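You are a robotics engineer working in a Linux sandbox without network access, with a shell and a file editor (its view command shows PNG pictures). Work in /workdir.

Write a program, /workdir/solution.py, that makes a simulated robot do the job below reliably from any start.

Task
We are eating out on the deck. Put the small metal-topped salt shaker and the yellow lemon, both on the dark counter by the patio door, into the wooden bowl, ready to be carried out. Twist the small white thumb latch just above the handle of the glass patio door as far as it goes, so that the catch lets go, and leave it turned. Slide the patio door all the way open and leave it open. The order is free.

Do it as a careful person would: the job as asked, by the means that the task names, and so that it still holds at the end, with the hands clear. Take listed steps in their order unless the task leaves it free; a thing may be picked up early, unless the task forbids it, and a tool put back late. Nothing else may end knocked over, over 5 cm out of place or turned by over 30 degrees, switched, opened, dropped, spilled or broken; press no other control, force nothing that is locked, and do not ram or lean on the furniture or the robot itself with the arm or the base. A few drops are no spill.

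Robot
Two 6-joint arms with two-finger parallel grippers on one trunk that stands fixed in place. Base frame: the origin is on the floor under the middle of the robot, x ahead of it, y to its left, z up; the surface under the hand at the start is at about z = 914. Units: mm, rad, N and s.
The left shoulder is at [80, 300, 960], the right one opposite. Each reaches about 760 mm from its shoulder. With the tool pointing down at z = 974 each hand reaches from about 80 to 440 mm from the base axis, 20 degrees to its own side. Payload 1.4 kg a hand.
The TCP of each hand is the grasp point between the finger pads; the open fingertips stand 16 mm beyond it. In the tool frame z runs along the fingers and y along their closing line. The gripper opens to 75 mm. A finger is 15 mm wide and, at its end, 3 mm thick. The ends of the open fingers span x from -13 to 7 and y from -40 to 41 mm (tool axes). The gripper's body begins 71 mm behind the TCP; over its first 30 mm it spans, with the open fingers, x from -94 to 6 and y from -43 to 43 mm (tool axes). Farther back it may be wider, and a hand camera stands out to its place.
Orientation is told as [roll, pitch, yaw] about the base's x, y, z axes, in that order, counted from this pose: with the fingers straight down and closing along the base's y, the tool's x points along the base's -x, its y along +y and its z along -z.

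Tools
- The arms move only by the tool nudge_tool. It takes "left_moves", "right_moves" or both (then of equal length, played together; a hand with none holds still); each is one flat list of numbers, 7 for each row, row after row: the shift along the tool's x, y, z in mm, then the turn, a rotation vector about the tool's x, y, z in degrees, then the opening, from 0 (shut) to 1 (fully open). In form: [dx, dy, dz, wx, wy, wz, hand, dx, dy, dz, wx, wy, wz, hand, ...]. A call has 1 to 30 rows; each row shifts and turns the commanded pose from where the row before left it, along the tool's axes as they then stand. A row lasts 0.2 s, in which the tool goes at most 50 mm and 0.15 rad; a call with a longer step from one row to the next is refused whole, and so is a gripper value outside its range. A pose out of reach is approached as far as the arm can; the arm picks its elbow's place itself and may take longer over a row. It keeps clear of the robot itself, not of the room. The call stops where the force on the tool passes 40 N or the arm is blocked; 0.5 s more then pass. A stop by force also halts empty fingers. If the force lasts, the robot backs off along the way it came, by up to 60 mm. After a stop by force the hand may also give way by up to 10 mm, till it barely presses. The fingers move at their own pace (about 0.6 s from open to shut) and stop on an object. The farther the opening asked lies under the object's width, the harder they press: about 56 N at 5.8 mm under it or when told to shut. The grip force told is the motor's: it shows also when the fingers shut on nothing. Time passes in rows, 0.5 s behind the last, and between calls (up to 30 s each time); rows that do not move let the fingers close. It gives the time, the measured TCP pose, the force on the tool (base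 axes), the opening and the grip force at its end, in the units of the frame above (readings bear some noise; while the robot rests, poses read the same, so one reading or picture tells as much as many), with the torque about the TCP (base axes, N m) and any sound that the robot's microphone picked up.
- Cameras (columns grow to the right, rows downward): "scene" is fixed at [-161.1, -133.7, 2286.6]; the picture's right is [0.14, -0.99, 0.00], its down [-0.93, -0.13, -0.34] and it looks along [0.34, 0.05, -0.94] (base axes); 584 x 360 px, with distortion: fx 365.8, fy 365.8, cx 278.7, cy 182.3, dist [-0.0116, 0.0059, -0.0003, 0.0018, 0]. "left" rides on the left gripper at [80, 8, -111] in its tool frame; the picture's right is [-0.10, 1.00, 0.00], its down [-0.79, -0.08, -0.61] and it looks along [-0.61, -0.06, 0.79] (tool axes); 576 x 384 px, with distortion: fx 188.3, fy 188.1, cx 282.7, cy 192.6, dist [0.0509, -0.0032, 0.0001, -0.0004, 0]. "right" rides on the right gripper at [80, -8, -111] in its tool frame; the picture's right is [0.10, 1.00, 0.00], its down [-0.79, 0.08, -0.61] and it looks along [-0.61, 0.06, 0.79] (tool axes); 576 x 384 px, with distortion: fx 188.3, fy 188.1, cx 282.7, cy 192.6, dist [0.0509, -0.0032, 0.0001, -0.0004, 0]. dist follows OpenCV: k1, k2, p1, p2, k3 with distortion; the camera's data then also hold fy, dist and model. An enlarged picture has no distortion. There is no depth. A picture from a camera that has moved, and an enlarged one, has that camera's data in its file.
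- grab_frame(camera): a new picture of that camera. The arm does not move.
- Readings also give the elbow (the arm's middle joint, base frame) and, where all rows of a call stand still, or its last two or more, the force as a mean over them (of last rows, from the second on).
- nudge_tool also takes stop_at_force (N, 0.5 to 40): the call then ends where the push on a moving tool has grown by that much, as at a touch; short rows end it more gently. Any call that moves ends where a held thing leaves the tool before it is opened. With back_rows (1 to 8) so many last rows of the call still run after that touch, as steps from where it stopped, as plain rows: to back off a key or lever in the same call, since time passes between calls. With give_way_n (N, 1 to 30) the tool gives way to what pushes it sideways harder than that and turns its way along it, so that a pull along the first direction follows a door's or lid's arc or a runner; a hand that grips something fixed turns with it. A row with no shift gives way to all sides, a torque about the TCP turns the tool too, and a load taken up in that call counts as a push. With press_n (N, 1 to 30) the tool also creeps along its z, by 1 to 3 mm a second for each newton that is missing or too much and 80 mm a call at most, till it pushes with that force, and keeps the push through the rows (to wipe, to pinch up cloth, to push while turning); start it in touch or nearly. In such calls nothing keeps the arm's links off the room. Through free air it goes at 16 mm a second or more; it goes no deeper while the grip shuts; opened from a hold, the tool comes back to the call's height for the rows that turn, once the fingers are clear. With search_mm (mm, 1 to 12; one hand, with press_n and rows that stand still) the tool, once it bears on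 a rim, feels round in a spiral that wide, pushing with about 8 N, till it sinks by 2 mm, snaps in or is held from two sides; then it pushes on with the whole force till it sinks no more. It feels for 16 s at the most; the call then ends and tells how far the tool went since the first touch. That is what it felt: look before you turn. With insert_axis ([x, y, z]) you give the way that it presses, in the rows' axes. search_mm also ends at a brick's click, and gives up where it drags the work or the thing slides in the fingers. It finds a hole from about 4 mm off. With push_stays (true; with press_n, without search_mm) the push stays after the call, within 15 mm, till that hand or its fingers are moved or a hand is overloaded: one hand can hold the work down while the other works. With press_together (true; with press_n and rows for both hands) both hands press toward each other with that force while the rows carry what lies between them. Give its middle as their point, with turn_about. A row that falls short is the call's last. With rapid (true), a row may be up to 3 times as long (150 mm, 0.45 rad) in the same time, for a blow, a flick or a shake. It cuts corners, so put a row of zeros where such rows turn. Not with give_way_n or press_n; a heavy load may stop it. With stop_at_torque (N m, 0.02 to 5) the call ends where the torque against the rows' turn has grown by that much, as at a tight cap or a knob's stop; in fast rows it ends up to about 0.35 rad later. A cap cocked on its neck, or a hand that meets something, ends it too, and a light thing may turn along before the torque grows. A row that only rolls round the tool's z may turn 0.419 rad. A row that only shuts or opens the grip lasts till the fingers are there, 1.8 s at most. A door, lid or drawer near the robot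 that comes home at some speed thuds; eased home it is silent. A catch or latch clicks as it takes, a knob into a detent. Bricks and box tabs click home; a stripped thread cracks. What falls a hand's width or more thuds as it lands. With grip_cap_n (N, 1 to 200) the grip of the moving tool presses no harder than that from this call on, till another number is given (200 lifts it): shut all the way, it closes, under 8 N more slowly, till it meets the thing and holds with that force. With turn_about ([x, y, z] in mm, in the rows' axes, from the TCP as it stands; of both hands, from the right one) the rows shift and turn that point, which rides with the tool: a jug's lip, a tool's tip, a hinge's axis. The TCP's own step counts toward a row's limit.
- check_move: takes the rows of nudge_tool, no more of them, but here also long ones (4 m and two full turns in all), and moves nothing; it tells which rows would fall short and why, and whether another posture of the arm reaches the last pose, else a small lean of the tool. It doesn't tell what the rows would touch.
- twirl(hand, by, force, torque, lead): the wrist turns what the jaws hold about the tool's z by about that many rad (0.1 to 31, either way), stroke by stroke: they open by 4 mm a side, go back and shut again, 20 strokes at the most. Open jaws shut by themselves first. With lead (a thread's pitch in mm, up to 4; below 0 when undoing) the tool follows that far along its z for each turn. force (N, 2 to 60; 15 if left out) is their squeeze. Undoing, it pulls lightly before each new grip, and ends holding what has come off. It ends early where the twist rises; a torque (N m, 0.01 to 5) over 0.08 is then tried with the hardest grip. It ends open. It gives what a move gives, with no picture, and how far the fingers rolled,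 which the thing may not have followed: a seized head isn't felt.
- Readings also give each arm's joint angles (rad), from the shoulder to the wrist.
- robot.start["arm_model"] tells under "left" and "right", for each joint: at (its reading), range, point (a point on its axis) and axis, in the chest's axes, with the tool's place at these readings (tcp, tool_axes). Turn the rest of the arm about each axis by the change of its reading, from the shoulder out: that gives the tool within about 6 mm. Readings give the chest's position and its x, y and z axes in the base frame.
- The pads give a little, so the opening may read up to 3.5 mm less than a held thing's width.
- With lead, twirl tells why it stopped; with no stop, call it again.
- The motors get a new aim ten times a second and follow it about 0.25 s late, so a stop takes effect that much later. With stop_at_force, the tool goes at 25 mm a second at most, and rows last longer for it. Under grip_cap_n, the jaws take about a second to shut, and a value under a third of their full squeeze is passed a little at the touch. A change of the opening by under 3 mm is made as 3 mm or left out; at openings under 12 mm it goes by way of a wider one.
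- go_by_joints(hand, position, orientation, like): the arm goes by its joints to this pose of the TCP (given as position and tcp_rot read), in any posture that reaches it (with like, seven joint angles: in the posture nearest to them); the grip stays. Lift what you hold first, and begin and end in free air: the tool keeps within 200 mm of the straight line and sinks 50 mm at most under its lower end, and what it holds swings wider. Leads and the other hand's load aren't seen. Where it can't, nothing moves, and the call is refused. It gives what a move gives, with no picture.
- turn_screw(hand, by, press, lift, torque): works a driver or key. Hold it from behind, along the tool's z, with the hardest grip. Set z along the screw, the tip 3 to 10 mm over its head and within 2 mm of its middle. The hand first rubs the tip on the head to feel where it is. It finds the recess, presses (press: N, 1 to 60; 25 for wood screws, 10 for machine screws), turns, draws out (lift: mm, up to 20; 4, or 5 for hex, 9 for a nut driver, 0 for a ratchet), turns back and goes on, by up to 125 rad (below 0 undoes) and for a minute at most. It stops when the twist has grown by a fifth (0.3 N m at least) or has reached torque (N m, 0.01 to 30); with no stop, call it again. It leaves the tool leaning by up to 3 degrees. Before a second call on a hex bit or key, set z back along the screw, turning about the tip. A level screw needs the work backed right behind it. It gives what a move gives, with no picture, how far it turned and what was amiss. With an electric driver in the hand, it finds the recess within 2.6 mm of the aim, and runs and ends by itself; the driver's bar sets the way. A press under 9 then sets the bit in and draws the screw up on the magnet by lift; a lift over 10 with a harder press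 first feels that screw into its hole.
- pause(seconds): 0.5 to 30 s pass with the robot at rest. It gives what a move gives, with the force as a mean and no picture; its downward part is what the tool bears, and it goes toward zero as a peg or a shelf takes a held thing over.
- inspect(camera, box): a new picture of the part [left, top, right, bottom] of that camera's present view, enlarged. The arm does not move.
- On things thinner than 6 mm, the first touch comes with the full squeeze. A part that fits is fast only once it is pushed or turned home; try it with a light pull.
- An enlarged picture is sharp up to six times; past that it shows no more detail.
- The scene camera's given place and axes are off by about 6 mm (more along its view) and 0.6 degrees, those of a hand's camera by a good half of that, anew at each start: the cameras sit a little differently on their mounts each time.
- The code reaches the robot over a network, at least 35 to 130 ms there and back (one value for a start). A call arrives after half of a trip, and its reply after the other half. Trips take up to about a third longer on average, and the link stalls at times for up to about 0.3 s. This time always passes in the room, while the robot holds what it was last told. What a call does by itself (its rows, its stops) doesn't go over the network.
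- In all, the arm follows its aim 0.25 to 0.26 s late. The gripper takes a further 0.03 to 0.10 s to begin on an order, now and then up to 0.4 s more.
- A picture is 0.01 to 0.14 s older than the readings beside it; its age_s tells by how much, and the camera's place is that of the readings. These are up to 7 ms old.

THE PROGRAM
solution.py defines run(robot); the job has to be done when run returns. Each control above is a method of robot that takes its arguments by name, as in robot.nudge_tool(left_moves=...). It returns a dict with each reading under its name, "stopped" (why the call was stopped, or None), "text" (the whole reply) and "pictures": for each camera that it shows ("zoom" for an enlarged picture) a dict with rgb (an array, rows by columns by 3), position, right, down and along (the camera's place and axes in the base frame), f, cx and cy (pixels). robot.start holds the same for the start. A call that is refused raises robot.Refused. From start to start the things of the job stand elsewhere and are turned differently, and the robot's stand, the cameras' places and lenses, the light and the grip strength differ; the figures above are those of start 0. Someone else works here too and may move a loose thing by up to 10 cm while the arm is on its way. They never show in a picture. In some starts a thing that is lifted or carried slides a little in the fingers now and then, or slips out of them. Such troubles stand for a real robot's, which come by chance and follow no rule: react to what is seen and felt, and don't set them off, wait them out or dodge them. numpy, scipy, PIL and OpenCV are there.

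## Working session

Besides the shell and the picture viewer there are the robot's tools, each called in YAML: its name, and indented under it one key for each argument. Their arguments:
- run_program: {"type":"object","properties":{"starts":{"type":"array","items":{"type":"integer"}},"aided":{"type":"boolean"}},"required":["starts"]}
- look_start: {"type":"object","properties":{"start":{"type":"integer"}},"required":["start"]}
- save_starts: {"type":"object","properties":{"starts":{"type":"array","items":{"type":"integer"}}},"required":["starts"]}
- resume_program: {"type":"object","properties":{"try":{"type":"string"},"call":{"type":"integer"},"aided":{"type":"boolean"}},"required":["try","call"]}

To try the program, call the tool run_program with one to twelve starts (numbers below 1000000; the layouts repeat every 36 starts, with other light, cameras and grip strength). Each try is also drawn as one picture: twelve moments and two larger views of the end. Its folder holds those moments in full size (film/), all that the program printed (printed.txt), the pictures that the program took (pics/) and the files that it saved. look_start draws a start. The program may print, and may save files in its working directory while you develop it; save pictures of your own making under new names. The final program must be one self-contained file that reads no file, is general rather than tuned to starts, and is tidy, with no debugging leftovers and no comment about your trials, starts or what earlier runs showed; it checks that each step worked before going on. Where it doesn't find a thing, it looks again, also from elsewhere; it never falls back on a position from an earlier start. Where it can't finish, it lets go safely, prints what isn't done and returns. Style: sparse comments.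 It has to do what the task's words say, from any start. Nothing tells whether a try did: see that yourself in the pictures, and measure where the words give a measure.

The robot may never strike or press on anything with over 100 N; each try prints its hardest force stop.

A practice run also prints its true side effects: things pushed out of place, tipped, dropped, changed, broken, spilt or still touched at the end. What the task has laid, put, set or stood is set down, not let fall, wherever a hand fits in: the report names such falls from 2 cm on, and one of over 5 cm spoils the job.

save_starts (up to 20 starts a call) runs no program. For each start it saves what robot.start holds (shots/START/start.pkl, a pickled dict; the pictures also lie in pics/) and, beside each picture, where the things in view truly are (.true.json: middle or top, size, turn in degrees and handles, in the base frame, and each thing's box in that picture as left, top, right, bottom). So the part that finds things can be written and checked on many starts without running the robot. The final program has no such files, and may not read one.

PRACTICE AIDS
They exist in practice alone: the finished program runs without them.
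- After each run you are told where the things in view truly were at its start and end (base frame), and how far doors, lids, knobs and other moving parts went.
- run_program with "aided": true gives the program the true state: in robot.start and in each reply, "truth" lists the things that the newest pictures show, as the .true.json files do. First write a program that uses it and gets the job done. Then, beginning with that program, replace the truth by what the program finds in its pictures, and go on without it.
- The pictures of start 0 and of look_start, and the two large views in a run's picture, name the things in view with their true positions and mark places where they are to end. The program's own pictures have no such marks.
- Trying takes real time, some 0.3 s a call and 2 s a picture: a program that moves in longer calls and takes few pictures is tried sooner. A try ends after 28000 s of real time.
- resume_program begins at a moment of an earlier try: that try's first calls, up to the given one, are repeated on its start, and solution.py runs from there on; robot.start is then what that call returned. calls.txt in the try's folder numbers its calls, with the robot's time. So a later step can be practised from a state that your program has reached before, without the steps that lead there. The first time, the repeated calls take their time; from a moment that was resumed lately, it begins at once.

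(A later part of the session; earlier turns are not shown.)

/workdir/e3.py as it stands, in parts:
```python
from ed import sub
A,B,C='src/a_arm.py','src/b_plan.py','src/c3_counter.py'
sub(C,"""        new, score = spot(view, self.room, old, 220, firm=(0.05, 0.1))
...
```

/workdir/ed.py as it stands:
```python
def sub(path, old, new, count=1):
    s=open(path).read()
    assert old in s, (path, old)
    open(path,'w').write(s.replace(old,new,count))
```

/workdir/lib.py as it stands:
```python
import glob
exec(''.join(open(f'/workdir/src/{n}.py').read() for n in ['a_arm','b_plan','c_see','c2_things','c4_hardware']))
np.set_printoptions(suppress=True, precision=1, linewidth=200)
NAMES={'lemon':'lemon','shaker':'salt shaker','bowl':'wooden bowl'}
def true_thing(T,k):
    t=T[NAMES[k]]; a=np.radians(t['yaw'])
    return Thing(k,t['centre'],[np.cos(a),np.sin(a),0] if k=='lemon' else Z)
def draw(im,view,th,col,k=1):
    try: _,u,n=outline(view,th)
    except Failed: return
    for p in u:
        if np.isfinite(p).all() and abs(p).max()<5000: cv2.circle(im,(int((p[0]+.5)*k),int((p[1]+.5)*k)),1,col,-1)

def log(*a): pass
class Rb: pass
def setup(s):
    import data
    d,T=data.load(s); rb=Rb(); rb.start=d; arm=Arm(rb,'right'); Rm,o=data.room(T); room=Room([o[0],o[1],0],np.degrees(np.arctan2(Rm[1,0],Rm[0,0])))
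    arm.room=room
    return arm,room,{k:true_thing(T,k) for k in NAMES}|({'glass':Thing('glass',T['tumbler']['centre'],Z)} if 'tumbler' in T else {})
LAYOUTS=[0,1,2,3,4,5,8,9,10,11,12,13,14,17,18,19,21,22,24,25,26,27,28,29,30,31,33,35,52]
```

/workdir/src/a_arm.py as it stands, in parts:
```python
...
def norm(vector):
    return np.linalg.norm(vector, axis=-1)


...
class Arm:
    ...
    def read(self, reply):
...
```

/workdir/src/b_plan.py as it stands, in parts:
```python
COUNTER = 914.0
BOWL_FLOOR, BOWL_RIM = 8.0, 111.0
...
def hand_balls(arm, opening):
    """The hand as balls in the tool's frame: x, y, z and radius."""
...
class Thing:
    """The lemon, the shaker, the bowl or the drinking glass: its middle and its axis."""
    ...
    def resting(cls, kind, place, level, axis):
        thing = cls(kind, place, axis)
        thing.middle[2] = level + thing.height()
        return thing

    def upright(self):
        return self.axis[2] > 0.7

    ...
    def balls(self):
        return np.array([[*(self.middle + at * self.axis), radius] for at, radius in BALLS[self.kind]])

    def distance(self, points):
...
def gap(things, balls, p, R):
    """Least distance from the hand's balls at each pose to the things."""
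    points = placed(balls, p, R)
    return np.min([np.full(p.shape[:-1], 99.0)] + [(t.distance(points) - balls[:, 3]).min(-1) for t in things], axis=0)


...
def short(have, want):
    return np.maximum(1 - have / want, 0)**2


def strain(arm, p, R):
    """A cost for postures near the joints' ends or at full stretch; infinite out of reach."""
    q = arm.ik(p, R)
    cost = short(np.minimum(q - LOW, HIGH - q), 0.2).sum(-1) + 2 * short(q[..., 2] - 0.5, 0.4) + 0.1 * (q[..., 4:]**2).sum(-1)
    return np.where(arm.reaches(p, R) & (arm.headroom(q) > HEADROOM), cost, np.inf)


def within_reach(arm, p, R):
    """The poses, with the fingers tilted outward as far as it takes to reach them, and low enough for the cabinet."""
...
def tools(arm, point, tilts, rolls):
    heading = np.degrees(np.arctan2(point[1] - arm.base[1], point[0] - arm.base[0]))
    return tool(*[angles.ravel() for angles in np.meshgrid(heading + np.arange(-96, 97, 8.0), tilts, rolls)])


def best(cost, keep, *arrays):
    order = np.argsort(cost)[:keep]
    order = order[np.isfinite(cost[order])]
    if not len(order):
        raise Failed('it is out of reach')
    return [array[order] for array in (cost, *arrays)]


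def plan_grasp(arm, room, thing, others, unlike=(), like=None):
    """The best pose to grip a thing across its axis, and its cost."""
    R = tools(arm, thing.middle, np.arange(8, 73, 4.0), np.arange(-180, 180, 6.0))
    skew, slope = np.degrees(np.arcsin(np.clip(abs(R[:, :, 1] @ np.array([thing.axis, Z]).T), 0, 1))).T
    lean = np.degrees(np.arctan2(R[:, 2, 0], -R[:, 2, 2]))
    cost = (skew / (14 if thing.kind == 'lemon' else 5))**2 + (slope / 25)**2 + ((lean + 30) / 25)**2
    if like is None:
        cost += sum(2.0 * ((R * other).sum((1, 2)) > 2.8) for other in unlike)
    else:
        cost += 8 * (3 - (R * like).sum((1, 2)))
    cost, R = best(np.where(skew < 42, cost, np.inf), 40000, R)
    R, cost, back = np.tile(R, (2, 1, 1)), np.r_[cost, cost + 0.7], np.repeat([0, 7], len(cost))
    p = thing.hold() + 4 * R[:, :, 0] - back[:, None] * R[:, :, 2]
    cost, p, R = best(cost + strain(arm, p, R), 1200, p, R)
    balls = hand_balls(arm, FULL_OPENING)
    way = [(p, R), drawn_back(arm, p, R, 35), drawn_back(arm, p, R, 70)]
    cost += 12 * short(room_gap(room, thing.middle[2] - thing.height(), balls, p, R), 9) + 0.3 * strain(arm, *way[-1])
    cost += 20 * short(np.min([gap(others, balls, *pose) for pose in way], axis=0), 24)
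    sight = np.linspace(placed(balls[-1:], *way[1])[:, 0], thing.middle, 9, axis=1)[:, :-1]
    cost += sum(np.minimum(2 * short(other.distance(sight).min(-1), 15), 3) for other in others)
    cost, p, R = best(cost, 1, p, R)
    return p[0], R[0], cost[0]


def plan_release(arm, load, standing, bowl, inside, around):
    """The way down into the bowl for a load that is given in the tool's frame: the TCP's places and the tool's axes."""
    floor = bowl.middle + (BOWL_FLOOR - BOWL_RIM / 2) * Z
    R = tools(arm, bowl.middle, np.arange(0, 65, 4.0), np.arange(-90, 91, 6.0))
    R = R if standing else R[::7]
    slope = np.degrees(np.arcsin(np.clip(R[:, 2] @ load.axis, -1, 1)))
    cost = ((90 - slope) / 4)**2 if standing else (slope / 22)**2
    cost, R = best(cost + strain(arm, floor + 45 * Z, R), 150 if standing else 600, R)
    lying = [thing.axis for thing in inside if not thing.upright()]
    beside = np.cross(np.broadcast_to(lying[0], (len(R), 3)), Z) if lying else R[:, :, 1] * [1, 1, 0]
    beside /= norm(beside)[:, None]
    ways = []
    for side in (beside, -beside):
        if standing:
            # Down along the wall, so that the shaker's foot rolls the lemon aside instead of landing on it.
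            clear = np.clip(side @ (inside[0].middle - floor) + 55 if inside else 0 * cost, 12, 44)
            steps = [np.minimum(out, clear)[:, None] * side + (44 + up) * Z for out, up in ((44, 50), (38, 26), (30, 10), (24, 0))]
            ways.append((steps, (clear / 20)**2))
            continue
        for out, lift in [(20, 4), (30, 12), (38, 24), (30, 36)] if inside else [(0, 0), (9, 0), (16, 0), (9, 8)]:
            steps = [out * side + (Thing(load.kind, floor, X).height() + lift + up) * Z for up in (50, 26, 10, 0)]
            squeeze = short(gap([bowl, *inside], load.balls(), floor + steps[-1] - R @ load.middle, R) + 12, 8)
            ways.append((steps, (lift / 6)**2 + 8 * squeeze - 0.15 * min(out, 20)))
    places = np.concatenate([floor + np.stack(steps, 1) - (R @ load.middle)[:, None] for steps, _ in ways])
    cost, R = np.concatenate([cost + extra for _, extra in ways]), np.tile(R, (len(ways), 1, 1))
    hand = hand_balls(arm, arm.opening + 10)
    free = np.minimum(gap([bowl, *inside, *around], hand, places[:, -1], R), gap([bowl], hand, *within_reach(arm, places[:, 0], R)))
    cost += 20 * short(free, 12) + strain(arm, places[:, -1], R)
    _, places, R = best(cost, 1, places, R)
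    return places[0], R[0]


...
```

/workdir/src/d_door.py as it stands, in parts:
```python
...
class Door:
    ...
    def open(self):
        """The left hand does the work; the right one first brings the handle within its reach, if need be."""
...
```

```bash
cd /workdir && python3 t40.py; cat runs/060_start2038/log.txt | head -90 | cut -c1-200
```

```text
load axis [-0.76 -0.07  0.65] tilt 40.45861997707131
release [ 302.07 -598.   1052.98] [[-0.66, 0.59, -0.46], [0.58, 0.01, -0.82], [-0.48, -0.81, -0.35]] tilt 69.54555676987765 load slope 11.06253593967721
[[33.67 -2.96 47.37]
 [33.67 -2.96 23.37]
 [33.67 -2.96  7.37]
 [33.67 -2.96 -2.63]] [[-0.73, 0.42, -0.54], [0.66, 0.22, -0.72], [-0.19, -0.88, -0.44]] 63.99999999999998 slope -4.578890052280504
[33.67 -2.96 92.37] 14.0 [  5.    41.88 -43.     1.  ] load 34.0 66.0 70.0 counter 119.0
[33.67 -2.96 47.37] -2.0 [  5.    41.88 -43.     1.  ] load 6.0 28.0 66.0 counter 72.0
[33.67 -2.96 23.37] -4.0 [-29.    24.95 -15.     1.  ] load -1.0 9.0 65.0 counter 48.0
[33.67 -2.96  7.37] -4.0 [-14.5   34.32 -15.     1.  ] load -5.0 -2.0 64.0 counter 32.0
[33.67 -2.96 -2.63] -3.0 [ -4. -33. -81.  10.] load -8.0 -8.0 64.0 counter 22.0
    6 room [ 719.9 -155.1    0. ] 0.2000000000000014 1.7730918031948404 1
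    9 pic 0 zoom
    9 overlook 10 [('bowl', array([ 251., -615.,  970.]), array([0., 0., 1.]), np.float64(0.98)), ('lemon', array([ 448., -788.,  943.]), array([0.5, 0.8, 0. ]), np.float64(0.96)), ('shaker', array([ 
   12 pic 1 right
   12 glance bowl [ 269.3 -595.4  963.6] [0. 0. 1.] 0.92 [17.9 19.3 -6. ]
   12    also lemon [ 453.4 -754.   936.6] 1.00 [-12.8  14.8   0. ]
   12    also shaker [ 509.5 -557.   952.1] 0.78 [ 0.1  0.7 -0. ]
   16 pic 2 right
   16 top [ 5.8 -4.8  4.7] 0.96
   16 in bowl lemon 0
   16 in bowl shaker 0
   19 pic 3 right
   19 glance lemon [ 462.1 -763.2  935.1] [0.4 0.9 0. ] 0.98 [ 8.7 -9.1 -1.6]
   19    also bowl [ 272.8 -600.4  962.1] 0.61 [ 3.6 -5.   0. ]
   19    also shaker [ 512.6 -556.6  950.6] 0.58 [3.1 0.4 0. ]
   19 plan lemon [ 462.5 -760.7  931.9] 3.4
   22 pic 4 right
   22 sight lemon [ 466.8 -771.2  938.7] [0.4 0.9 0. ] 0.96 [ 4.7 -8.1  3.6]
   22 plan lemon [ 467.1 -764.8  937.2] 4.0
   23   settle [-0.7 -0.3  1.7] [ 2.  8. -2. -2. -4.  4.] [ 3. -9. 14. -4. -2.  5.]
   24   settle [-4.2  0.9 -7.3] [ 2. -1.  6. -3. -3.  4.] [ -6.  28. -27.  10.  10.  -7.]
   25   settle [ 1.4  0.5 -0.3] [ -1.  19. -13.   4.   4.  -1.] [-3. -2.  1. -4. -1. -3.]
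   25 pic 5 right
   25 sight lemon [ 465.  -776.6  938.1] [0.4 0.9 0. ] 0.94 [-1.7 -9.4 -2.3]
   26   settle [-4.9  0.9 -4.8] [-2.  8. -6.  0.  2. -2.] [-2. 10.  4. -6.  2. -6.]
   27   settle [0.9 0.9 0.2] [-4. 15. -4. -4.  3. -6.] [-2. -4.  5. -1.  4. -0.]
   30 gripped 58.2 [-5.9 -1.2 -0.8] [-0.1  0.3  1. ]
   37 pic 6 right
   37 glance bowl [ 268.4 -594.9  962.6] [0. 0. 1.] 0.85 [-3.7  7.3 -3.8]
   37    also shaker [ 507.3 -556.4  951.1] 0.79 [-5.   7.5 -0. ]
   42   settle [ 2.3 -0.5  2.9] [ 1.  1. -5. -4. -5.  3.] [ 1. -5. -4. -7.  1. -2.]
   42 pic 7 right
   42 sight bowl [ 268.3 -601.8  966. ] [0. 0. 1.] 0.74 [-0.1 -6.9  3.4]
   44   settle [-0.6  1.4 -1. ] [ 1. -2. -5. -6. -2.  1.] [ -4. -11.  19. -16.   1.  -2.]
   45   settle [-0.1  1.1  1. ] [ -1.  -6.   7. -11.  -0.  -1.] [ -0. -11.  11.  -9.  -3.  -0.]
   46   settle [ 0.1 -0.1  0.3] [ -1.  -9.   9. -10.  -1.  -1.] [  1.  -7.  10. -10.  -3.   1.]
   48   settle [ 1.5 -0.8 -1.1] [ -0.  -8.  10. -10.  -2.  -0.] [ 1.  1.  1. -8. -1.  1.]
   49 down [-0.1  2.2 -0.4] [-0.6  0.6  1.1] 56.0
   56 pic 8 right
   56 top [7.2 1.9 3.3] 0.94
   56 in bowl lemon 4699
   56    lies [ -6.3  -2.5 -19.1] [0.3 0.9 0. ]
   56 in bowl shaker 0
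   60 pic 9 right
   60 glance shaker [ 493.6 -554.   955.6] [0. 0. 1.] 0.89 [-13.6   9.2   0.9]
   60    also bowl [ 260.2 -590.   967.1] 0.36 [-8.1 11.7 -0. ]
   60 plan shaker [ 490.6 -552.3  964.5] 0.0
   62 pic 10 right
   62 sight shaker [ 498.5 -559.8  952.3] [0. 0. 1.] 0.75 [ 4.9 -5.8 -3.2]
   62 plan shaker [ 495.1 -557.8  961.7] 0.0
   63   settle [2.4 2.5 1.9] [-2.  9. -4.  2. -1. -1.] [-4. -1. -6. -2. -2. -3.]
   64   settle [-3.1  1.4 -4.7] [-3.  4. -5. -0. -1. -2.] [-1.  6. 10. -8. -4. -2.]
   65   settle [-0.8  0.5 -1.5] [-4.  8.  2. -6. -4. -4.] [ 1.  6. -6.  5. -4. -0.]
   65 pic 11 right
   65 sight shaker [ 503.2 -566.2  947.6] [0. 0. 1.] 0.72 [ 5.2 -6.6 -5.2]
   66   settle [3.  2.4 1.1] [-1.  7. -2. -1. -4. -2.] [ -4.   3. -10.   2.  -0.  -4.]
   67   settle [1.3 1.1 0.3] [-4.  9. -9.  1. -4. -4.] [-3.  1. -5.  2. -0. -3.]
   68   settle [-4.7  0.3 -3.4] [-3.  5. -7.  1. -2. -4.] [ -1.  -4.  25. -12.  -0.  -3.]
   69   settle [2.3 0.4 2.7] [-4.  3. 10. -7. -2. -5.] [-1. -4. -7.  5.  2. -3.]
   74 gripped 38.4 [-2.2  0.5  6.4] [-7.8  5.5  0. ]
   77 STOP right stopped in row 7 (right hand): the held thing left the tool; the commanded pose is now the
   77 TROUBLE the shaker slipped from the fingers
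   83 pic 12 zoom
   83 overlook 10 [('bowl', array([ 251., -615.,  970.]), array([0., 0., 1.]), np.float64(0.96)), ('shaker', array([ 532., -631.,  934.]), array([ 0.5, -0.8,  0. ]), np.float64(0.84)), ('glass', array
   87 pic 13 right
   87 glance bowl [ 269.5 -595.9  964.1] [0. 0. 1.] 0.98 [18.6 18.6 -5.5]
   87    also shaker [ 549.3 -610.4  928.6] 0.85 [-1.  2. -0.]
   90 pic 14 right
   90 top [ 5.6 -4.1  3.7] 0.96
   90 in bowl lemon 4623
   90    lies [ -6.3  -2.7 -19.1] [0.3 0.9 0. ]
   90 in bowl shaker 0
   95 pic 15 right
   95 glance shaker [ 546.6 -612.6  915.5] [ 0.5 -0.9  0. ] 0.86 [ -2.8  -2.2 -13.1]
   95    also bowl [ 269.5 -595.9  951. ] 0.00 [0. 0. 0.]
   95 plan shaker [ 542.5 -606.5  918.8] 1.8
   97 pic 16 right
   97 sight shaker [ 549.3 -625.2  923. ] [ 0.5 -0.9  0. ] 0.71 [  2.8 -12.6   7.6]
   97 plan shaker [ 545.  -618.5  926.1] 1.7
   98   settle [7.8 1.1 8.6] [  2.  -3.  17. -15.  -5.   4.] [ -1. -13. -13.   6.  -4.  -2.]
   99   settle [-5.7  2.7 -8.2] [ 1. -8.  2. -4. -5.  1.] [-6. 17.  3. -3.  1. -7.]
  100   settle [-2.1  0.2 -2.3] [-3.  4.  5. -6. -4. -4.] [-1.  4.  1.  0.  3. -3.]
  100 pic 17 right
  100 sight shaker [ 543.7 -624.5  929.4] [ 0.5 -0.9  0. ] 0.61 [-5.4  0.4  6.1]
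  101   settle [3.  2.5 5.2] [-2.  4.  3. -3. -1. -4.] [ -4. -14.   3.   6.   4.  -6.]
  102   settle [ 4.1 -0.2  4.2] [-5. -6.  5.  1.  2. -8.] [ 0. -9. -2. -1.  1.  3.]
  103   settle [ 2.5 -0.8  2.2] [ -5. -12.   4.   1.   3.  -6.] [ 0. -7.  1. -4.  1.  1.]
  104   settle [ -8.6   1.5 -10.9] [-2. -9.  2. -1.  2. -3.] [-3. 26. -3. -1.  7. -4.]
  105   settle [-0.9  0.1 -1.4] [-5.  9.  0. -2.  7. -6.] [  2.   7. -10.   6.  -3.  -1.]
  109 gripped 37.9 [-7.3  0.8  5.1] [-0.5  0.5  0.5]
```

```bash
cd /workdir && sed -n 90,130p runs/060_start2038/log.txt | cut -c1-200; cat src/c2_things.py
```

```text
  109 gripped 37.9 [-7.3  0.8  5.1] [-0.5  0.5  0.5]
  115 pic 18 right
  115 glance bowl [ 268.4 -595.8  962.9] [0. 0. 1.] 0.82 [ 1.4 12.4 -1.8]
  120   settle [-1.4 -2.5 -1.6] [  2.   1.  -4.   4. -13.  -0.] [ -3.  16. -11.  14.   6.   5.]
  121   settle [ 1.   2.2 -0.5] [  0.  13. -12.  14.  -9.   3.] [-3. -7.  1. -5. -3. -1.]
  121 pic 19 right
  121 sight bowl [ 262.2 -610.6  966.7] [0. 0. 1.] 0.76 [ -6.2 -14.8   3.8]
  123   settle [-11.2 -23.5 -12.8] [-1.  3. -5.  5. -6.  1.] [-15.  37.  41. -24.  43.  13.]
  125   settle [-17.6 -47.  -19.1] [ -8.  20.  18. -10.  19.   7.] [-29.  71.  46. -31. 116.  38.]
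  126   settle [-28.8 -46.  -25.1] [-19.  46.  32. -20.  67.  22.] [-39.  88.  54.  -0. 107.  35.]
  127   settle [11.4 11.  12.5] [-29.  50.  43. -10.  87.  29.] [ 18. -29. -28. -11. -17. -14.]
  128   settle [10.4 10.7 11.3] [-16.  30.  24. -18.  75.  19.] [ 15. -29. -24. -11. -18. -14.]
  129 down [ -8.8   2.6 -16.2] [ 7.2 -1.9  3.9] 37.4
  139 pic 20 right
  139 top [0. 0. 0.] 0.00
  139 TROUBLE the bowl is not where it was
  147 pic 21 zoom
  147 overlook 10 [('bowl', array([ 211., -641.,  969.]), array([0., 0., 1.]), np.float64(0.64)), ('shaker', array([ 250., -661.,  934.]), array([ 0.3, -0.9,  0. ]), np.float32(0.78)), ('glass', array
  151 pic 22 zoom
  151 overlook -100 [('bowl', array([ 211., -641.,  969.]), array([0., 0., 1.]), np.float64(0.64)), ('shaker', array([ 250., -661.,  934.]), array([ 0.3, -0.9,  0. ]), np.float32(0.78)), ('glass', arr
  157 pic 23 zoom
  157 overlook 35 [('bowl', array([ 211., -641.,  969.]), array([0., 0., 1.]), np.float64(0.64)), ('shaker', array([ 250., -661.,  934.]), array([ 0.4, -0.9,  0. ]), np.float32(0.82)), ('glass', array
  161 pic 24 right
  161 glance bowl [ 211.4 -641.1  969.5] [0. 0. 1.] 0.00 [0. 0. 0.]
  164 pic 25 right
  164 glance bowl [ 471.5 -606.   969.5] [0. 0. 1.] 0.00 [0. 0. 0.]
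  166 pic 26 right
  166 glance bowl [ 472.1 -776.   969.5] [0. 0. 1.] 0.00 [0. 0. 0.]
  167 pic 27 right
  167 glance bowl [ 180.4 -669.3  997.3] [0. 0. 1.] 0.37 [-61.8 137.5  27.8]
  169 pic 28 right
  169 glance bowl [ 241.6 -636.8  969.5] [0. 0. 1.] 0.00 [0. 0. 0.]
  169 TROUBLE the bowl is nowhere to be seen
  175 pic 29 zoom
  175 overlook 10 [('bowl', array([ 211., -641.,  969.]), array([0., 0., 1.]), np.float64(0.63)), ('shaker', array([ 258., -658.,  934.]), array([ 0.6, -0.8,  0. ]), np.float32(0.78)), ('glass', array
  180 pic 30 zoom
  180 overlook -100 [('bowl', array([ 211., -641.,  969.]), array([0., 0., 1.]), np.float64(0.64)), ('shaker', array([ 235., -625.,  934.]), array([-0.5,  0.9,  0. ]), np.float32(0.83)), ('glass', arr
  185 pic 31 zoom
  185 overlook 35 [('bowl', array([ 211., -641.,  969.]), array([0., 0., 1.]), np.float64(0.64)), ('shaker', array([ 235., -625.,  934.]), array([-0.5,  0.9,  0. ]), np.float32(0.83)), ('glass', array
  190 pic 32 right
  190 glance bowl [ 211.3 -641.1  969.5] [0. 0. 1.] 0.00 [0. 0. 0.]


# Outlines as rings: place along the axis, radius. Of the shaker, the salt and the cap show.
RINGS = {'lemon': [(39.5 * np.sin(a), 29 * np.cos(a)**0.85) for a in np.linspace(-1.45, 1.45, 13)],
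         'shaker': [(-37, 18.2), (11, 16.8), (32, 16.8), (38, 13.5), (44, 6)],
         'bowl': [(-55, 45), (-42, 60), (-20, 70), (20, 82), (55, 88.3)]}
CIRCLE = turn(np.arange(32)[:, None] * np.pi / 16 * Z) @ X
BLOB = {'lemon': (0, 31), 'shaker': (-8, 20), 'bowl': (20, 80)}


def tint(rgb, kind):
    """How well each pixel's colour fits a kind of thing, from 0 to 1."""
    r, g, b = np.moveaxis(rgb, -1, 0)
    if kind == 'lemon':
        fit = (g - b - 0.9 * np.maximum(r - g, 0) - 12) / (0.35 * r + 25)
    elif kind == 'bowl':
        fit = (0.8 * r - b - 2.5 * np.maximum(g - b - 1.7 * (r - g) - 5, 0) - 5) / (0.2 * r + 12)
    elif kind == 'pale':
        fit = (0.6 - (r - b) / (r + 10)) / 0.3
    else:
        fit = (np.minimum(g, b) - np.maximum(r - b - 20, 0)) / 200
    return np.clip(fit, 0, 1)


def outline(view, thing, count=72):
    """Points of a thing on its outline in a picture, their pixels and the outline's outward normals."""
    ring = CIRCLE[:, :2] @ np.linalg.svd(thing.axis[None])[2][1:]
    points = np.concatenate([thing.middle + at * thing.axis + radius * ring for at, radius in RINGS[thing.kind]])
    points = points[(points - view.position) @ view.axes[2] > 20]
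    if len(points) < 50:
        raise Failed('it is behind the camera')
    hull = cv2.convexHull(view.pixels(points, bent=False).astype(np.float32), returnPoints=False)[:, 0]
    points = points[np.r_[hull, hull[0]]]
    rays = (points - view.position) / norm(points - view.position)[:, None]
    walked = np.r_[0, np.cumsum(norm(np.diff(rays, axis=0)))]
    points = np.stack([np.interp(np.arange(count) * walked[-1] / count, walked, part) for part in points.T], -1)
    pixels = view.pixels(points)
    along = np.roll(pixels, -1, 0) - np.roll(pixels, 1, 0)
    return points, pixels, along[:, ::-1] * [1, -1] / norm(along)[:, None]


def fit_thing(view, image, thing, firm):
    """Draw a thing's outline onto the edges in a picture, keeping its height and its turn so firmly."""
    height = thing.middle[2]
    for reach in np.array([1, 1, 0.6, 0.4, 0.25, 0.15, 0.15]) * (0.5 * BLOB[thing.kind][1] + 4):
        points, pixels, normals = outline(view, thing)
        scale = view.focal[0] / norm(thing.middle - view.position)
        edge = max(1.2, 1.2 * scale)
        offsets = np.linspace(-1, 1, 25) * max(reach * scale, 1.5)
        inside, outside = [sample(image, pixels[:, None] + (offsets + way)[:, None] * normals[:, None]) for way in (-edge, edge)]
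        steps = np.nan_to_num((inside - outside) / (0.3 + 0.7 * inside))
        weights = np.maximum(steps * (1 - 0.3 * (offsets / offsets[-1])**2), 1e-3)
        weights = np.maximum(weights - 0.8 * weights.max(1, keepdims=True), 0)
        shifts, trust = weights @ offsets / weights.sum(1), np.clip(steps.max(1) / 0.3 - 0.3, 0, 1)
        motions = [X, Y, Z, np.cross(Z, points - thing.middle) / 40]
        slopes = np.nan_to_num(np.stack([((view.pixels(points + way) - pixels) * normals).sum(-1) for way in motions], -1))
        stay, weights = np.diag([0.02, 0.02, firm[0], 99 if thing.upright() else firm[1]]) * scale, trust
        for _ in range(3):
            change = np.linalg.lstsq(np.vstack([slopes * weights[:, None], stay]),
                                     np.r_[shifts * weights, stay @ [0, 0, height - thing.middle[2], 0]], rcond=None)[0]
            weights = trust / np.sqrt(1 + ((slopes @ change - shifts) / (0.4 * offsets[-1]))**2)
        thing = Thing(thing.kind, thing.middle + change[:3], turn(change[3] / 40 * Z) @ thing.axis)
    shown = np.isfinite(inside[:, 12] + outside[:, 12])
    return thing, np.clip(steps[:, 9:16].max(1) / 0.5, 0, 1).sum() / max(shown.sum(), 36)


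def spot(view, room, expected, within, firm=(8, 0.1), mouth=None):
    """The best match for a thing near where it is expected, on the counter or in the bowl's mouth; and its worth, up to 1."""
    kind, image = expected.kind, tint(view.rgb, expected.kind)
    wood = cv2.morphologyEx(tint(view.rgb, 'bowl'), cv2.MORPH_OPEN, np.ones((13, 13))) > 0.5
    hidden = ~mouth if mouth is not None else cv2.dilate(np.uint8(wood & (kind != 'bowl')), np.ones((3, 3))) > 0
    lift, radius = BLOB[kind]
    size = radius * view.focal[0] / norm(expected.middle - view.position)
    if kind == 'shaker':
        image = cv2.morphologyEx(image, cv2.MORPH_CLOSE, cv2.getStructuringElement(cv2.MORPH_ELLIPSE, (int(0.6 * size) | 1,) * 2))
    image[hidden] = 0
    blobs = cv2.blur(image, (int(1.4 * size) | 1,) * 2) - cv2.blur(image, (int(4 * size) | 1,) * 2)
    blobs = cv2.GaussianBlur(blobs, (0, 0), min(0.3 * size, 8))
    rows, columns = np.nonzero((blobs == cv2.dilate(blobs, np.ones((9, 9)))) & (blobs > 0.05))
    image[hidden], fits = np.nan, [(expected, 0.0)]
    if not len(rows):
        return fits[0]
    middles = view.ground(np.c_[columns, rows], expected.middle[2] + lift * expected.axis[2]) - lift * expected.axis[2] * Z
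    x, y, _ = room.local(middles).T
    near = (norm(middles - expected.middle) < within) & (x > -680) & (x < -20) & (y < -340) & (y > -950)
    middles = list(middles[near][np.argsort(-blobs[rows, columns][near])[:6]]) + [expected.middle]
    turns = [0] if expected.upright() or firm[1] > 1 else [0, np.pi / 2] if kind == 'lemon' else np.arange(8) * np.pi / 4
    for middle in middles:
        for angle in turns:
            axis = turn(angle * Z) @ expected.axis
            with contextlib.suppress(Failed):
                fits.append(fit_thing(view, image, Thing(kind, middle - lift * axis * [1, 1, 0], axis), firm))
    return max(fits, key=lambda fit: fit[1] * (abs(fit[0].middle[2] - expected.middle[2]) < 45))


def standing_or_lying(view, room, shaker):
    """Find a shaker that may have fallen over. Lying end on, it has the outline of one that stands too low."""
    level = shaker.middle[2] - shaker.height()
    standing, lying = [spot(view, room, Thing.resting('shaker', shaker.middle, level, axis), 220, firm=(0.05, 0.1)) for axis in (Z, X)]
    return standing if standing[1] > lying[1] - 0.15 and standing[0].middle[2] - standing[0].height() > level - 16 else lying


def find_glass(view, room, things):
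    """The drinking glass that stands on the counter, by the thin line of its rim."""
    grey = cv2.GaussianBlur(np.log(view.rgb.mean(-1) + 20), (0, 0), 0.6)
    lines = np.subtract(*[cv2.morphologyEx(grey, how, np.ones((5, 5))) for how in (cv2.MORPH_CLOSE, cv2.MORPH_OPEN)])
    lines = cv2.GaussianBlur(lines, (0, 0), 0.7) + 0.02
    tops = room.at(grid(np.arange(-620, -60, 3.0), np.arange(-900, -400, 3.0), COUNTER + 92))
    tops = tops[np.all([norm((tops - t.middle)[:, :2]) > (120 if t.kind == 'bowl' else 60) for t in things], axis=0)]
    on, inside, outside = [sample(lines, view.pixels(tops[:, None] + radius * CIRCLE)) for radius in (39, 32, 46)]
    scores = np.nan_to_num(np.clip(1 - np.maximum(inside, outside) / on, -0.2, 0.5)).mean(-1)
    return Thing('glass', tops[np.argmax(scores)] - 46 * Z, Z), scores.max()
```

```bash
cd /workdir && for f in runs/05[7-9]*/log.txt runs/060*/log.txt; do python3 - "$f" <<'E'
import sys,re,numpy as np
L=open(sys.argv[1]).read().splitlines(); out=[]
for i,l in enumerate(L):
    if 'sight bowl' in l:
        errs=[]
        for m in L[i+1:]:
            if 'settle' in m:
                v=np.array(re.findall(r'\[([^\]]*)\]',m)[0].split(),float); errs.append(int(np.linalg.norm(v).round()))
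            elif 'down' in m:
                v=np.array(re.findall(r'\[([^\]]*)\]',m)[0].split(),float); errs.append('d%.0f'%v[2])
            else: break
        out.append(errs)
print(sys.argv[1][5:-8],out)
E
done
```

```text
057_start1010 [[3, 4, 1, 4, 'd-6'], [4, 3, 4, 4, 'd-3', 'd-4']]
057_start1022 [[9, 5, 4, 5, 5, 'd3'], [5, 6, 3, 5, 5, 'd4']]
057_start1034 [[5, 2, 2, 2, 'd-2'], [2, 4, 2, 2, 'd-1']]
057_start1044 [[7, 3, 4, 5, 5, 'd4'], [3, 4, 3, 2, 'd-1']]
057_start1062 [[7, 4, 3, 2, 'd1'], [3, 3, 5, 6, 5, 'd2']]
057_start1068 [[7, 5, 3, 7, 7, 'd6'], [1, 7, 1, 1, 'd1']]
057_start160 [[7, 5, 4, 4, 2, 'd-0'], [5, 3, 3, 6, 6, 'd2']]
057_start169 [[2, 5, 8, 3, 'd-4'], [3, 5, 1, 3, 'd2']]
057_start170 [[4, 2, 3, 2, 'd-6', 'd-7'], [3, 3, 1, 3, 3, 'd0']]
057_start172 [[6, 5, 3, 5, 4, 'd-6'], [5, 2, 7, 15, 14, 'd12']]
057_start173 [[7, 3, 2, 2, 'd-4'], [1, 5, 2, 3, 'd0']]
057_start185 [[3, 4, 3, 2, 'd-2'], [3, 5, 3, 2, 'd-1']]
058_start1010 []
059_start1010 []
060_start1010 [[4, 2, 3, 1, 'd-4', 'd-5'], [6, 3, 3, 4, 2, 'd-2']]
060_start2016 [[3, 4, 3, 3, 'd-7', 'd-7'], [4, 1, 5, 5, 4, 'd3']]
060_start2018 [[3, 3, 3, 2, 'd-5'], [2, 2, 2, 4, 4, 'd3']]
060_start2019 [[7, 3, 3, 4, 4, 'd3'], [2, 6, 1, 4, 'd2']]
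060_start2025 [[8, 4, 2, 7, 6, 'd6'], [2, 4, 3, 4, 4, 'd3']]
060_start2033 [[1, 8, 4, 3, 'd-2', 'd-3'], [5, 1, 5, 8, 7, 'd6']]
060_start2034 [[6, 5, 3, 3, 'd-8', 'd-8'], [2, 5, 6, 1, 'd-1']]
060_start2035 [[9, 4, 4, 1, 'd-5', 'd-6'], [4, 6, 3, 3, 'd-1', 'd-1']]
060_start2037 [[7, 6, 4, 3, 'd-3'], [2, 6, 6, 5, 4, 'd-4']]
060_start2038 [[2, 1, 0, 2, 'd-0'], [29, 54, 60, 20, 19, 'd-16']]
060_start2040 [[7, 4, 4, 2, 'd-5', 'd-6'], [5, 3, 5, 6, 6, 'd2']]
060_start2041 [[3, 5, 1, 2, 'd-3'], [1, 6, 2, 2, 'd0']]
```

```bash
cd /workdir && cp -r src src_bak9 && cat > t41.py <<'E'
from lib import *
import sys, time
rng=np.random.default_rng(int(sys.argv[2]) if len(sys.argv)>2 else 0)
mode=sys.argv[1]
def sweep(arm,places,R,bowl,hb):
    pts=np.concatenate([np.linspace(a,b,6) for a,b in zip([places[0]+45*Z,*places],places)])
    return gap([bowl],hb,*within_reach(arm,pts,np.tile(R,(len(pts),1,1)))).min()
rows=[]
for s in LAYOUTS:
    arm,room,things=setup(s)
    for rep in range(int(sys.argv[3]) if len(sys.argv)>3 else 2):
        bowl=things['bowl']; a=rng.uniform(0,np.pi); ax=np.array([np.cos(a),np.sin(a),0])
        b=rng.uniform(0,np.pi); lem_in=[Thing('lemon',bowl.middle+[*rng.uniform(-12,12,2),-19],[np.cos(b),np.sin(b),0])]
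        if mode=='lemon':
            th=Thing('lemon',things['lemon'].middle,things['lemon'].axis if rep==0 else ax); inside=[]; op=58
        elif mode=='lying':
            th=Thing.resting('shaker',things['shaker'].middle+[*rng.uniform(-50,50,2),0],COUNTER,ax); inside=lem_in; op=38
            if bowl.distance(th.balls()[:,:3]).min()<30: continue
        else:
            th=things['shaker']; inside=lem_in; op=38
        others=[bowl]+([things['glass']] if 'glass' in things else [])
        try:
            p,R,c=plan_grasp(arm,room,th,others)
            load=Thing(th.kind,R.T@(th.middle-p)*[1,0,1],R.T@th.axis); arm.opening=op
            t=time.time(); places,R2=plan_release(arm,load,th.upright(),bowl,inside,others[1:]); t=time.time()-t
        except Failed as e: print(s,'FAILED',e); continue
        g=sweep(arm,places,R2,bowl,hand_balls(arm,op+10)); mid=places[-1]+R2@load.middle-bowl.middle
        row=[s,c,np.degrees(np.arccos(-R[2,2])),np.degrees(np.arccos(-R2[2,2])),abs(np.degrees(np.arcsin((R2@load.axis)[2]))),g,norm(mid[:2]),mid[2]+47.5,gap([bowl,*inside],load.balls(),places[-1],R2),t]
        rows.append(row)
rows=np.array(rows); print('   s  gcost gtilt rtilt slope handgap out height loadgap t')
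print(rows[np.argsort(rows[:,5])][:10]); print('pcts'); print(np.percentile(rows,[0,10,50,90,100],axis=0))
E
for m in lemon standing lying; do echo $m; python3 t41.py $m 0 2; done
```

```text
lemon
   s  gcost gtilt rtilt slope handgap out height loadgap t
[[30.    2.23 56.   28.   27.25  6.29  9.   36.5   2.46  0.23]
 [52.    5.43 52.   28.   24.14  6.29  9.   36.5   3.    0.24]
 [ 2.    2.66 56.   28.   25.47  6.29  9.   36.5   2.77  0.23]
 [ 2.    2.13 52.   28.   21.93  6.29  9.   36.5   3.39  0.24]
 [25.    3.26 56.   28.   23.25  6.29  9.   36.5   3.16  0.24]
 [ 3.    0.78 52.   28.   24.83  6.68  9.   36.5   2.88  0.23]
 [19.    1.77 52.   28.   22.86  6.68  9.   36.5   3.23  0.23]
 [ 5.    0.87 48.   28.   20.26  6.68  9.   36.5   3.69  0.23]
 [22.    1.   52.   28.   24.61  6.68  9.   36.5   2.92  0.28]
 [27.    1.14 48.   28.   19.97  6.68  9.   36.5   3.74  0.24]]
pcts
[[ 0.    0.06 24.   20.    0.31  6.29  9.   28.5  -3.85  0.22]
 [ 2.7   0.24 30.8  20.    5.63  6.68  9.   28.5  -3.5   0.23]
 [18.    1.85 44.   24.   18.28  8.73  9.   36.5   3.24  0.23]
 [31.6   6.24 56.   28.   25.02  9.19  9.   36.5   4.5   0.26]
 [52.   31.77 56.   28.   29.41  9.67  9.   36.5   4.5   0.3 ]]
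standing
   s  gcost gtilt rtilt slope handgap out height loadgap t
[[ 21.     0.68  44.    44.    90.    -3.98  24.    44.   -24.45   0.04]
 [ 21.     0.68  44.    44.    90.    -3.81  24.    44.   -18.78   0.04]
 [ 52.     0.06  36.    36.    86.47  -0.8   24.    44.   -27.97   0.04]
 [ 52.     0.06  36.    36.    86.47  -0.79  24.    44.   -20.3    0.04]
 [  4.     0.01  32.    36.    86.    -0.16  24.    44.   -24.1    0.04]
 [ 31.     0.01  32.    36.    86.    -0.11  24.    44.   -12.86   0.04]
 [  3.     0.01  32.    36.    86.     0.02  24.    44.   -19.23   0.04]
 [  2.     0.01  32.    36.    86.     0.1   24.    44.   -20.09   0.04]
 [ 29.     0.01  32.    36.    86.     0.11  24.    44.   -15.52   0.04]
 [ 25.     0.01  32.    36.    86.     0.36  24.    44.   -18.95   0.04]]
pcts
[[  0.     0.01  28.    24.      nan  -3.98  24.    44.   -27.97   0.04]
 [  2.7    0.01  28.    24.      nan  -0.02  24.    44.   -23.28   0.04]
 [ 18.     0.01  32.    28.      nan   3.    24.    44.   -16.59   0.04]
 [ 31.6    0.04  33.2   36.      nan   6.72  24.    44.   -11.43   0.04]
 [ 52.     0.68  44.    44.      nan   9.24  24.    44.    -7.82   0.05]]
lying
   s  gcost gtilt rtilt slope handgap out height loadgap t
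[[ 12.     1.42  24.    52.     8.88  -5.72  30.    32.   -10.26   0.27]
 [ 10.     1.25  24.    64.     2.17  -5.    38.    44.    -8.18   0.26]
 [ 21.    19.82  20.    60.     2.27  -4.99  38.    44.    -7.42   0.26]
 [ 33.     2.21  40.    60.    12.16  -4.99  38.    44.    -9.21   0.28]
 [ 13.     1.28  28.    60.     6.97  -4.99  38.    44.    -8.64   0.26]
 [  5.     1.8   16.    64.     0.33  -4.98  30.    32.    -9.92   0.26]
 [  1.     1.13  24.    64.     3.21  -4.98  38.    44.    -5.57   0.27]
 [ 11.     1.5   16.    64.     7.12  -4.98  38.    44.    -2.8    0.29]
 [ 27.     3.25  24.    64.     5.22  -4.98  38.    44.    -7.41   0.26]
 [ 29.     1.34  16.    64.     5.75  -4.96  38.    44.    -0.83   0.27]]
pcts
[[  0.     0.91   8.     8.     0.07  -5.72  30.    32.   -19.16   0.25]
 [  2.7    0.98  12.    12.     2.11  -4.98  30.    44.   -16.01   0.26]
 [ 18.     1.34  24.    24.     6.86   2.46  38.    44.   -10.22   0.27]
 [ 31.6    4.44  29.2   64.    13.93  11.38  38.    56.    -5.55   0.29]
 [ 52.    28.96  40.    64.    32.9   14.52  38.    56.    -0.83   0.33]]/workdir/t41.py:28: RuntimeWarning: invalid value encountered in arcsin
  row=[s,c,np.degrees(np.arccos(-R[2,2])),np.degrees(np.arccos(-R2[2,2])),abs(np.degrees(np.arcsin((R2@load.axis)[2]))),g,norm(mid[:2]),mid[2]+47.5,gap([bowl,*inside],load.balls(),places[-1],R2),t]
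```

```bash
cd /workdir && python3 - <<'E'
from ed import sub
sub('src/b_plan.py','''def plan_release(arm, load, standing, bowl, inside, around):
    """The way down into the bowl for a load that is given in the tool's frame: the TCP's places and the tool's axes."""
    floor = bowl.middle + (BOWL_FLOOR - BOWL_RIM / 2) * Z
    R = tools(arm, bowl.middle, np.arange(0, 65, 4.0), np.arange(-90, 91, 6.0))
    R = R if standing else R[::7]
    slope = np.degrees(np.arcsin(np.clip(R[:, 2] @ load.axis, -1, 1)))
    cost = ((90 - slope) / 4)**2 if standing else (slope / 22)**2
    cost, R = best(cost + strain(arm, floor + 45 * Z, R), 150 if standing else 600, R)
''','''def plan_release(arm, load, standing, bowl, inside, around, unlike=()):
    """The way down into the bowl for a load that is given in the tool's frame: the TCP's places and the tool's axes."""
    floor, hand = bowl.middle + (BOWL_FLOOR - BOWL_RIM / 2) * Z, hand_balls(arm, arm.opening + 10)
    R = tools(arm, bowl.middle, np.arange(0, 49, 4.0), np.arange(-90, 91, 6.0))
    R = R if standing else R[::7]
    slope = np.degrees(np.arcsin(np.clip(R[:, 2] @ load.axis, -1, 1)))
    cost = ((90 - slope) / 4)**2 if standing else (slope / 22)**2
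    cost += likeness(R, unlike) + strain(arm, floor + 45 * Z, R)
    cost, R = best(cost, 150 if standing else 1500, R)
''')
sub('src/b_plan.py','''    hand = hand_balls(arm, arm.opening + 10)
    free = np.minimum(gap([bowl, *inside, *around], hand, places[:, -1], R), gap([bowl], hand, *within_reach(arm, places[:, 0], R)))
    cost += 20 * short(free, 12) + strain(arm, places[:, -1], R)
    _, places, R = best(cost, 1, places, R)
''','''    free = gap([bowl, *inside, *around], hand, places[:, -1], R)
    cost, places, R, free = best(cost + 20 * short(free, 12) + strain(arm, places[:, -1], R), 1000, places, R, free)
    passing = np.min([gap([bowl], hand, *within_reach(arm, place, R)) for place in [places[:, 0] + 22 * Z, *places.swapaxes(0, 1)]], axis=0)
    _, places, R = best(cost + 20 * (short(np.minimum(free, passing), 12) - short(free, 12)), 1, places, R)
''')
sub('src/b_plan.py','''        cost += sum(2.0 * ((R * other).sum((1, 2)) > 2.8) for other in unlike)
''','''        cost += likeness(R, unlike)
''')
sub('src/b_plan.py','''def plan_grasp(''','''def likeness(R, failed):
    return sum(2.0 * ((R * other).sum((1, 2)) > 2.8) for other in failed)


def plan_grasp(''')
E
sed -i 's/np.arcsin((R2@load.axis)\[2\])/np.arcsin(np.clip((R2@load.axis)[2],-1,1))/' t41.py
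for m in lemon standing lying; do echo $m; python3 t41.py $m 0 2; done
```

```text
lemon
   s  gcost gtilt rtilt slope handgap out height loadgap t
[[11.    0.93 52.   24.   28.39  8.73  9.   36.5   2.27  0.25]
 [27.    1.14 48.   24.   23.94  8.73  9.   36.5   3.04  0.42]
 [ 3.    0.78 52.   24.   28.85  8.73  9.   36.5   2.19  0.29]
 [35.    0.1  36.   24.   12.58  8.73  9.   36.5   4.5   0.33]
 [14.    0.6  44.   24.   19.95  8.73  9.   36.5   3.75  0.29]
 [18.    4.53 40.   24.   11.89  8.73  9.   36.5   4.5   0.3 ]
 [12.    1.46 48.   24.   22.54  8.73  9.   36.5   3.28  0.31]
 [ 9.    1.26 48.   24.   22.81  8.73  9.   36.5   3.24  0.33]
 [22.    1.   52.   24.   28.55  8.73  9.   36.5   2.24  0.34]
 [21.    5.12 44.   24.   15.05  8.73  9.   36.5   4.5   0.29]]
pcts
[[ 0.    0.06 24.   20.    0.31  8.73  9.   28.5  -5.02  0.25]
 [ 2.7   0.24 30.8  20.    5.63  8.73  9.   28.5  -3.5   0.29]
 [18.    1.85 44.   22.   20.    8.74  9.   36.5   2.56  0.32]
 [31.6   6.24 56.   24.   29.21 12.68  9.   36.5   4.5   0.38]
 [52.   31.77 56.   24.   35.5  12.68  9.   36.5   4.5   0.43]]
standing
   s  gcost gtilt rtilt slope handgap out height loadgap t
[[ 21.     0.68  44.    40.    84.34  -1.54  24.    44.   -26.48   0.06]
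 [ 21.     0.68  44.    40.    86.    -0.71  24.    44.   -20.32   0.06]
 [ 52.     0.06  36.    32.    86.     0.35  24.    44.   -21.34   0.06]
 [  4.     0.01  32.    32.    90.     0.91  24.    44.   -25.72   0.06]
 [ 33.     0.01  32.    32.    90.     1.41  24.    44.   -16.67   0.07]
 [ 11.     0.01  28.    32.    85.     1.55  24.    44.   -23.81   0.06]
 [ 17.     0.23  40.    40.    86.14   1.69  24.    44.   -21.89   0.06]
 [  5.     0.01  28.    28.    87.18   1.73  24.    44.   -19.98   0.06]
 [  3.     0.01  32.    28.    86.     2.26  24.    44.   -22.53   0.06]
 [ 25.     0.01  32.    28.    86.     2.45  24.    44.   -22.34   0.06]]
pcts
[[  0.     0.01  28.    24.    84.34  -1.54  24.    44.   -26.48   0.06]
 [  2.7    0.01  28.    24.    85.     1.65  24.    44.   -23.45   0.06]
 [ 18.     0.01  32.    28.    86.     3.53  24.    44.   -17.08   0.06]
 [ 31.6    0.04  33.2   32.    90.     6.72  24.    44.   -11.43   0.06]
 [ 52.     0.68  44.    40.    90.     9.24  24.    44.    -9.39   0.08]]
lying
   s  gcost gtilt rtilt slope handgap out height loadgap t
[[ 26.     1.3   24.    48.     8.66  -4.96  38.    44.    -8.68   0.45]
 [ 11.     1.5   16.    44.     8.4   -4.95  38.    44.    -6.19   0.27]
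 [  8.     1.32  24.    48.     6.19  -4.89  38.    44.    -7.31   0.35]
 [ 25.     1.33  24.    48.    13.33  -4.81  38.    44.    -6.9    0.37]
 [ 27.     3.25  24.    48.    11.5   -4.66  38.    44.    -7.76   0.36]
 [ 10.     1.37  20.    16.     9.43  -1.49  38.    44.   -10.61   0.36]
 [ 11.     0.91  24.    36.     4.24  -0.53  38.    44.    -9.47   0.27]
 [ 12.     1.42  24.    24.     4.43  -0.47  38.    44.   -10.04   0.35]
 [  1.     1.13  24.    28.     1.34  -0.32  38.    44.   -13.74   0.35]
 [ 30.     0.97  24.    28.     2.56   0.03  38.    44.   -13.47   0.45]]
pcts
[[  0.     0.91   8.     8.     0.07  -4.96  30.    44.   -17.4    0.27]
 [  2.7    0.98  12.     8.     3.49  -0.82  30.    44.   -15.6    0.31]
 [ 18.     1.34  24.    16.    12.49   7.15  30.    56.   -10.88   0.37]
 [ 31.6    4.44  29.2   33.2   18.8   10.45  38.    56.    -8.55   0.44]
 [ 52.    28.96  40.    48.    32.9   12.06  38.    56.    -6.19   0.51]]
```

```bash
cd /workdir && python3 - <<'E'
from ed import sub
sub('src/b_plan.py','''        for out, lift in [(20, 4), (30, 12), (38, 24), (30, 36)] if inside else [(0, 0), (9, 0), (16, 0), (9, 8)]:
''','''        for out, lift in [(30, 12), (38, 24), (30, 36), (30, 46), (20, 46)] if inside else [(0, 0), (9, 0), (16, 0), (9, 8)]:
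''')
sub('src/b_plan.py','''(lift / 6)**2 + 8 * squeeze''','''(lift / (16 if inside else 6))**2 + 8 * squeeze''')
E
for m in lying; do echo $m; python3 t41.py $m 0 2;  python3 t41.py $m 1 4; done
```

```text
lying
   s  gcost gtilt rtilt slope handgap out height loadgap t
[[17.    9.51 24.   12.   29.84  9.56 30.   56.   -6.83  0.34]
 [17.    1.59 40.   20.   22.47 10.1  30.   56.   -8.08  0.34]
 [30.    0.97 24.   24.    0.4  10.42 30.   66.   -7.16  0.41]
 [ 9.    1.56 12.   12.    0.65 10.43 30.   66.   -3.91  0.61]
 [ 2.    0.96 24.   12.   12.52 10.48 30.   66.   -4.13  0.6 ]
 [35.    1.38 20.   24.    0.37 10.93 30.   66.   -4.71  0.44]
 [ 8.    1.32 24.   20.    7.8  10.98 30.   66.   -5.71  0.45]
 [11.    1.5  16.   24.    5.32 11.26 30.   66.   -5.35  0.32]
 [52.    1.51 16.   12.    4.82 11.27 30.   66.   -5.64  0.39]
 [29.    1.03 24.   20.    5.07 11.48 30.   66.   -2.56  0.43]]
pcts
[[ 0.    0.91  8.    8.    0.3   9.56 20.   56.   -8.08  0.32]
 [ 2.7   0.98 12.   12.    0.99 10.97 30.   66.   -6.1   0.37]
 [18.    1.34 24.   20.    5.11 13.29 30.   66.   -5.14  0.43]
 [31.6   4.44 29.2  28.   10.07 16.88 30.   66.   -3.87  0.54]
 [52.   28.96 40.   32.   29.84 19.43 30.   66.   -2.56  0.64]]
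   s  gcost gtilt rtilt slope handgap out height loadgap t
[[12.    1.61 12.   12.    0.86  9.38 30.   66.   -4.94  0.47]
 [17.    2.76 44.   16.   29.67  9.89 30.   56.   -6.66  0.33]
 [30.    1.38 28.   20.   14.62  9.9  20.   66.   -1.31  0.44]
 [21.   16.24 52.   24.   27.67 10.1  30.   56.   -5.87  0.38]
 [ 9.    1.17 20.   12.    9.01 10.16 30.   66.   -5.36  0.43]
 [22.    6.06 52.   28.   23.51 10.16 30.   66.   -5.78  0.5 ]
 [11.    1.39 16.   24.    7.87 10.29 30.   66.   -6.06  0.31]
 [27.    1.89 16.   24.    7.94 10.35 30.   66.   -5.97  0.46]
 [21.    1.15 24.   28.    0.12 10.45 30.   66.   -4.43  0.4 ]
 [11.    1.38 16.   24.    7.88 10.47 30.   66.   -6.11  0.3 ]]
pcts
[[ 0.    0.91  8.    8.    0.07  9.38 20.   56.   -8.18  0.3 ]
 [ 2.5   0.99  8.   10.    1.31 10.64 30.   66.   -6.41  0.38]
 [18.    1.49 24.   20.    6.75 12.7  30.   66.   -5.19  0.44]
 [32.    5.3  32.   28.   16.71 16.02 30.   66.   -3.9   0.57]
 [52.   37.83 52.   32.   32.65 18.1  30.   66.   -1.31  0.66]]
```

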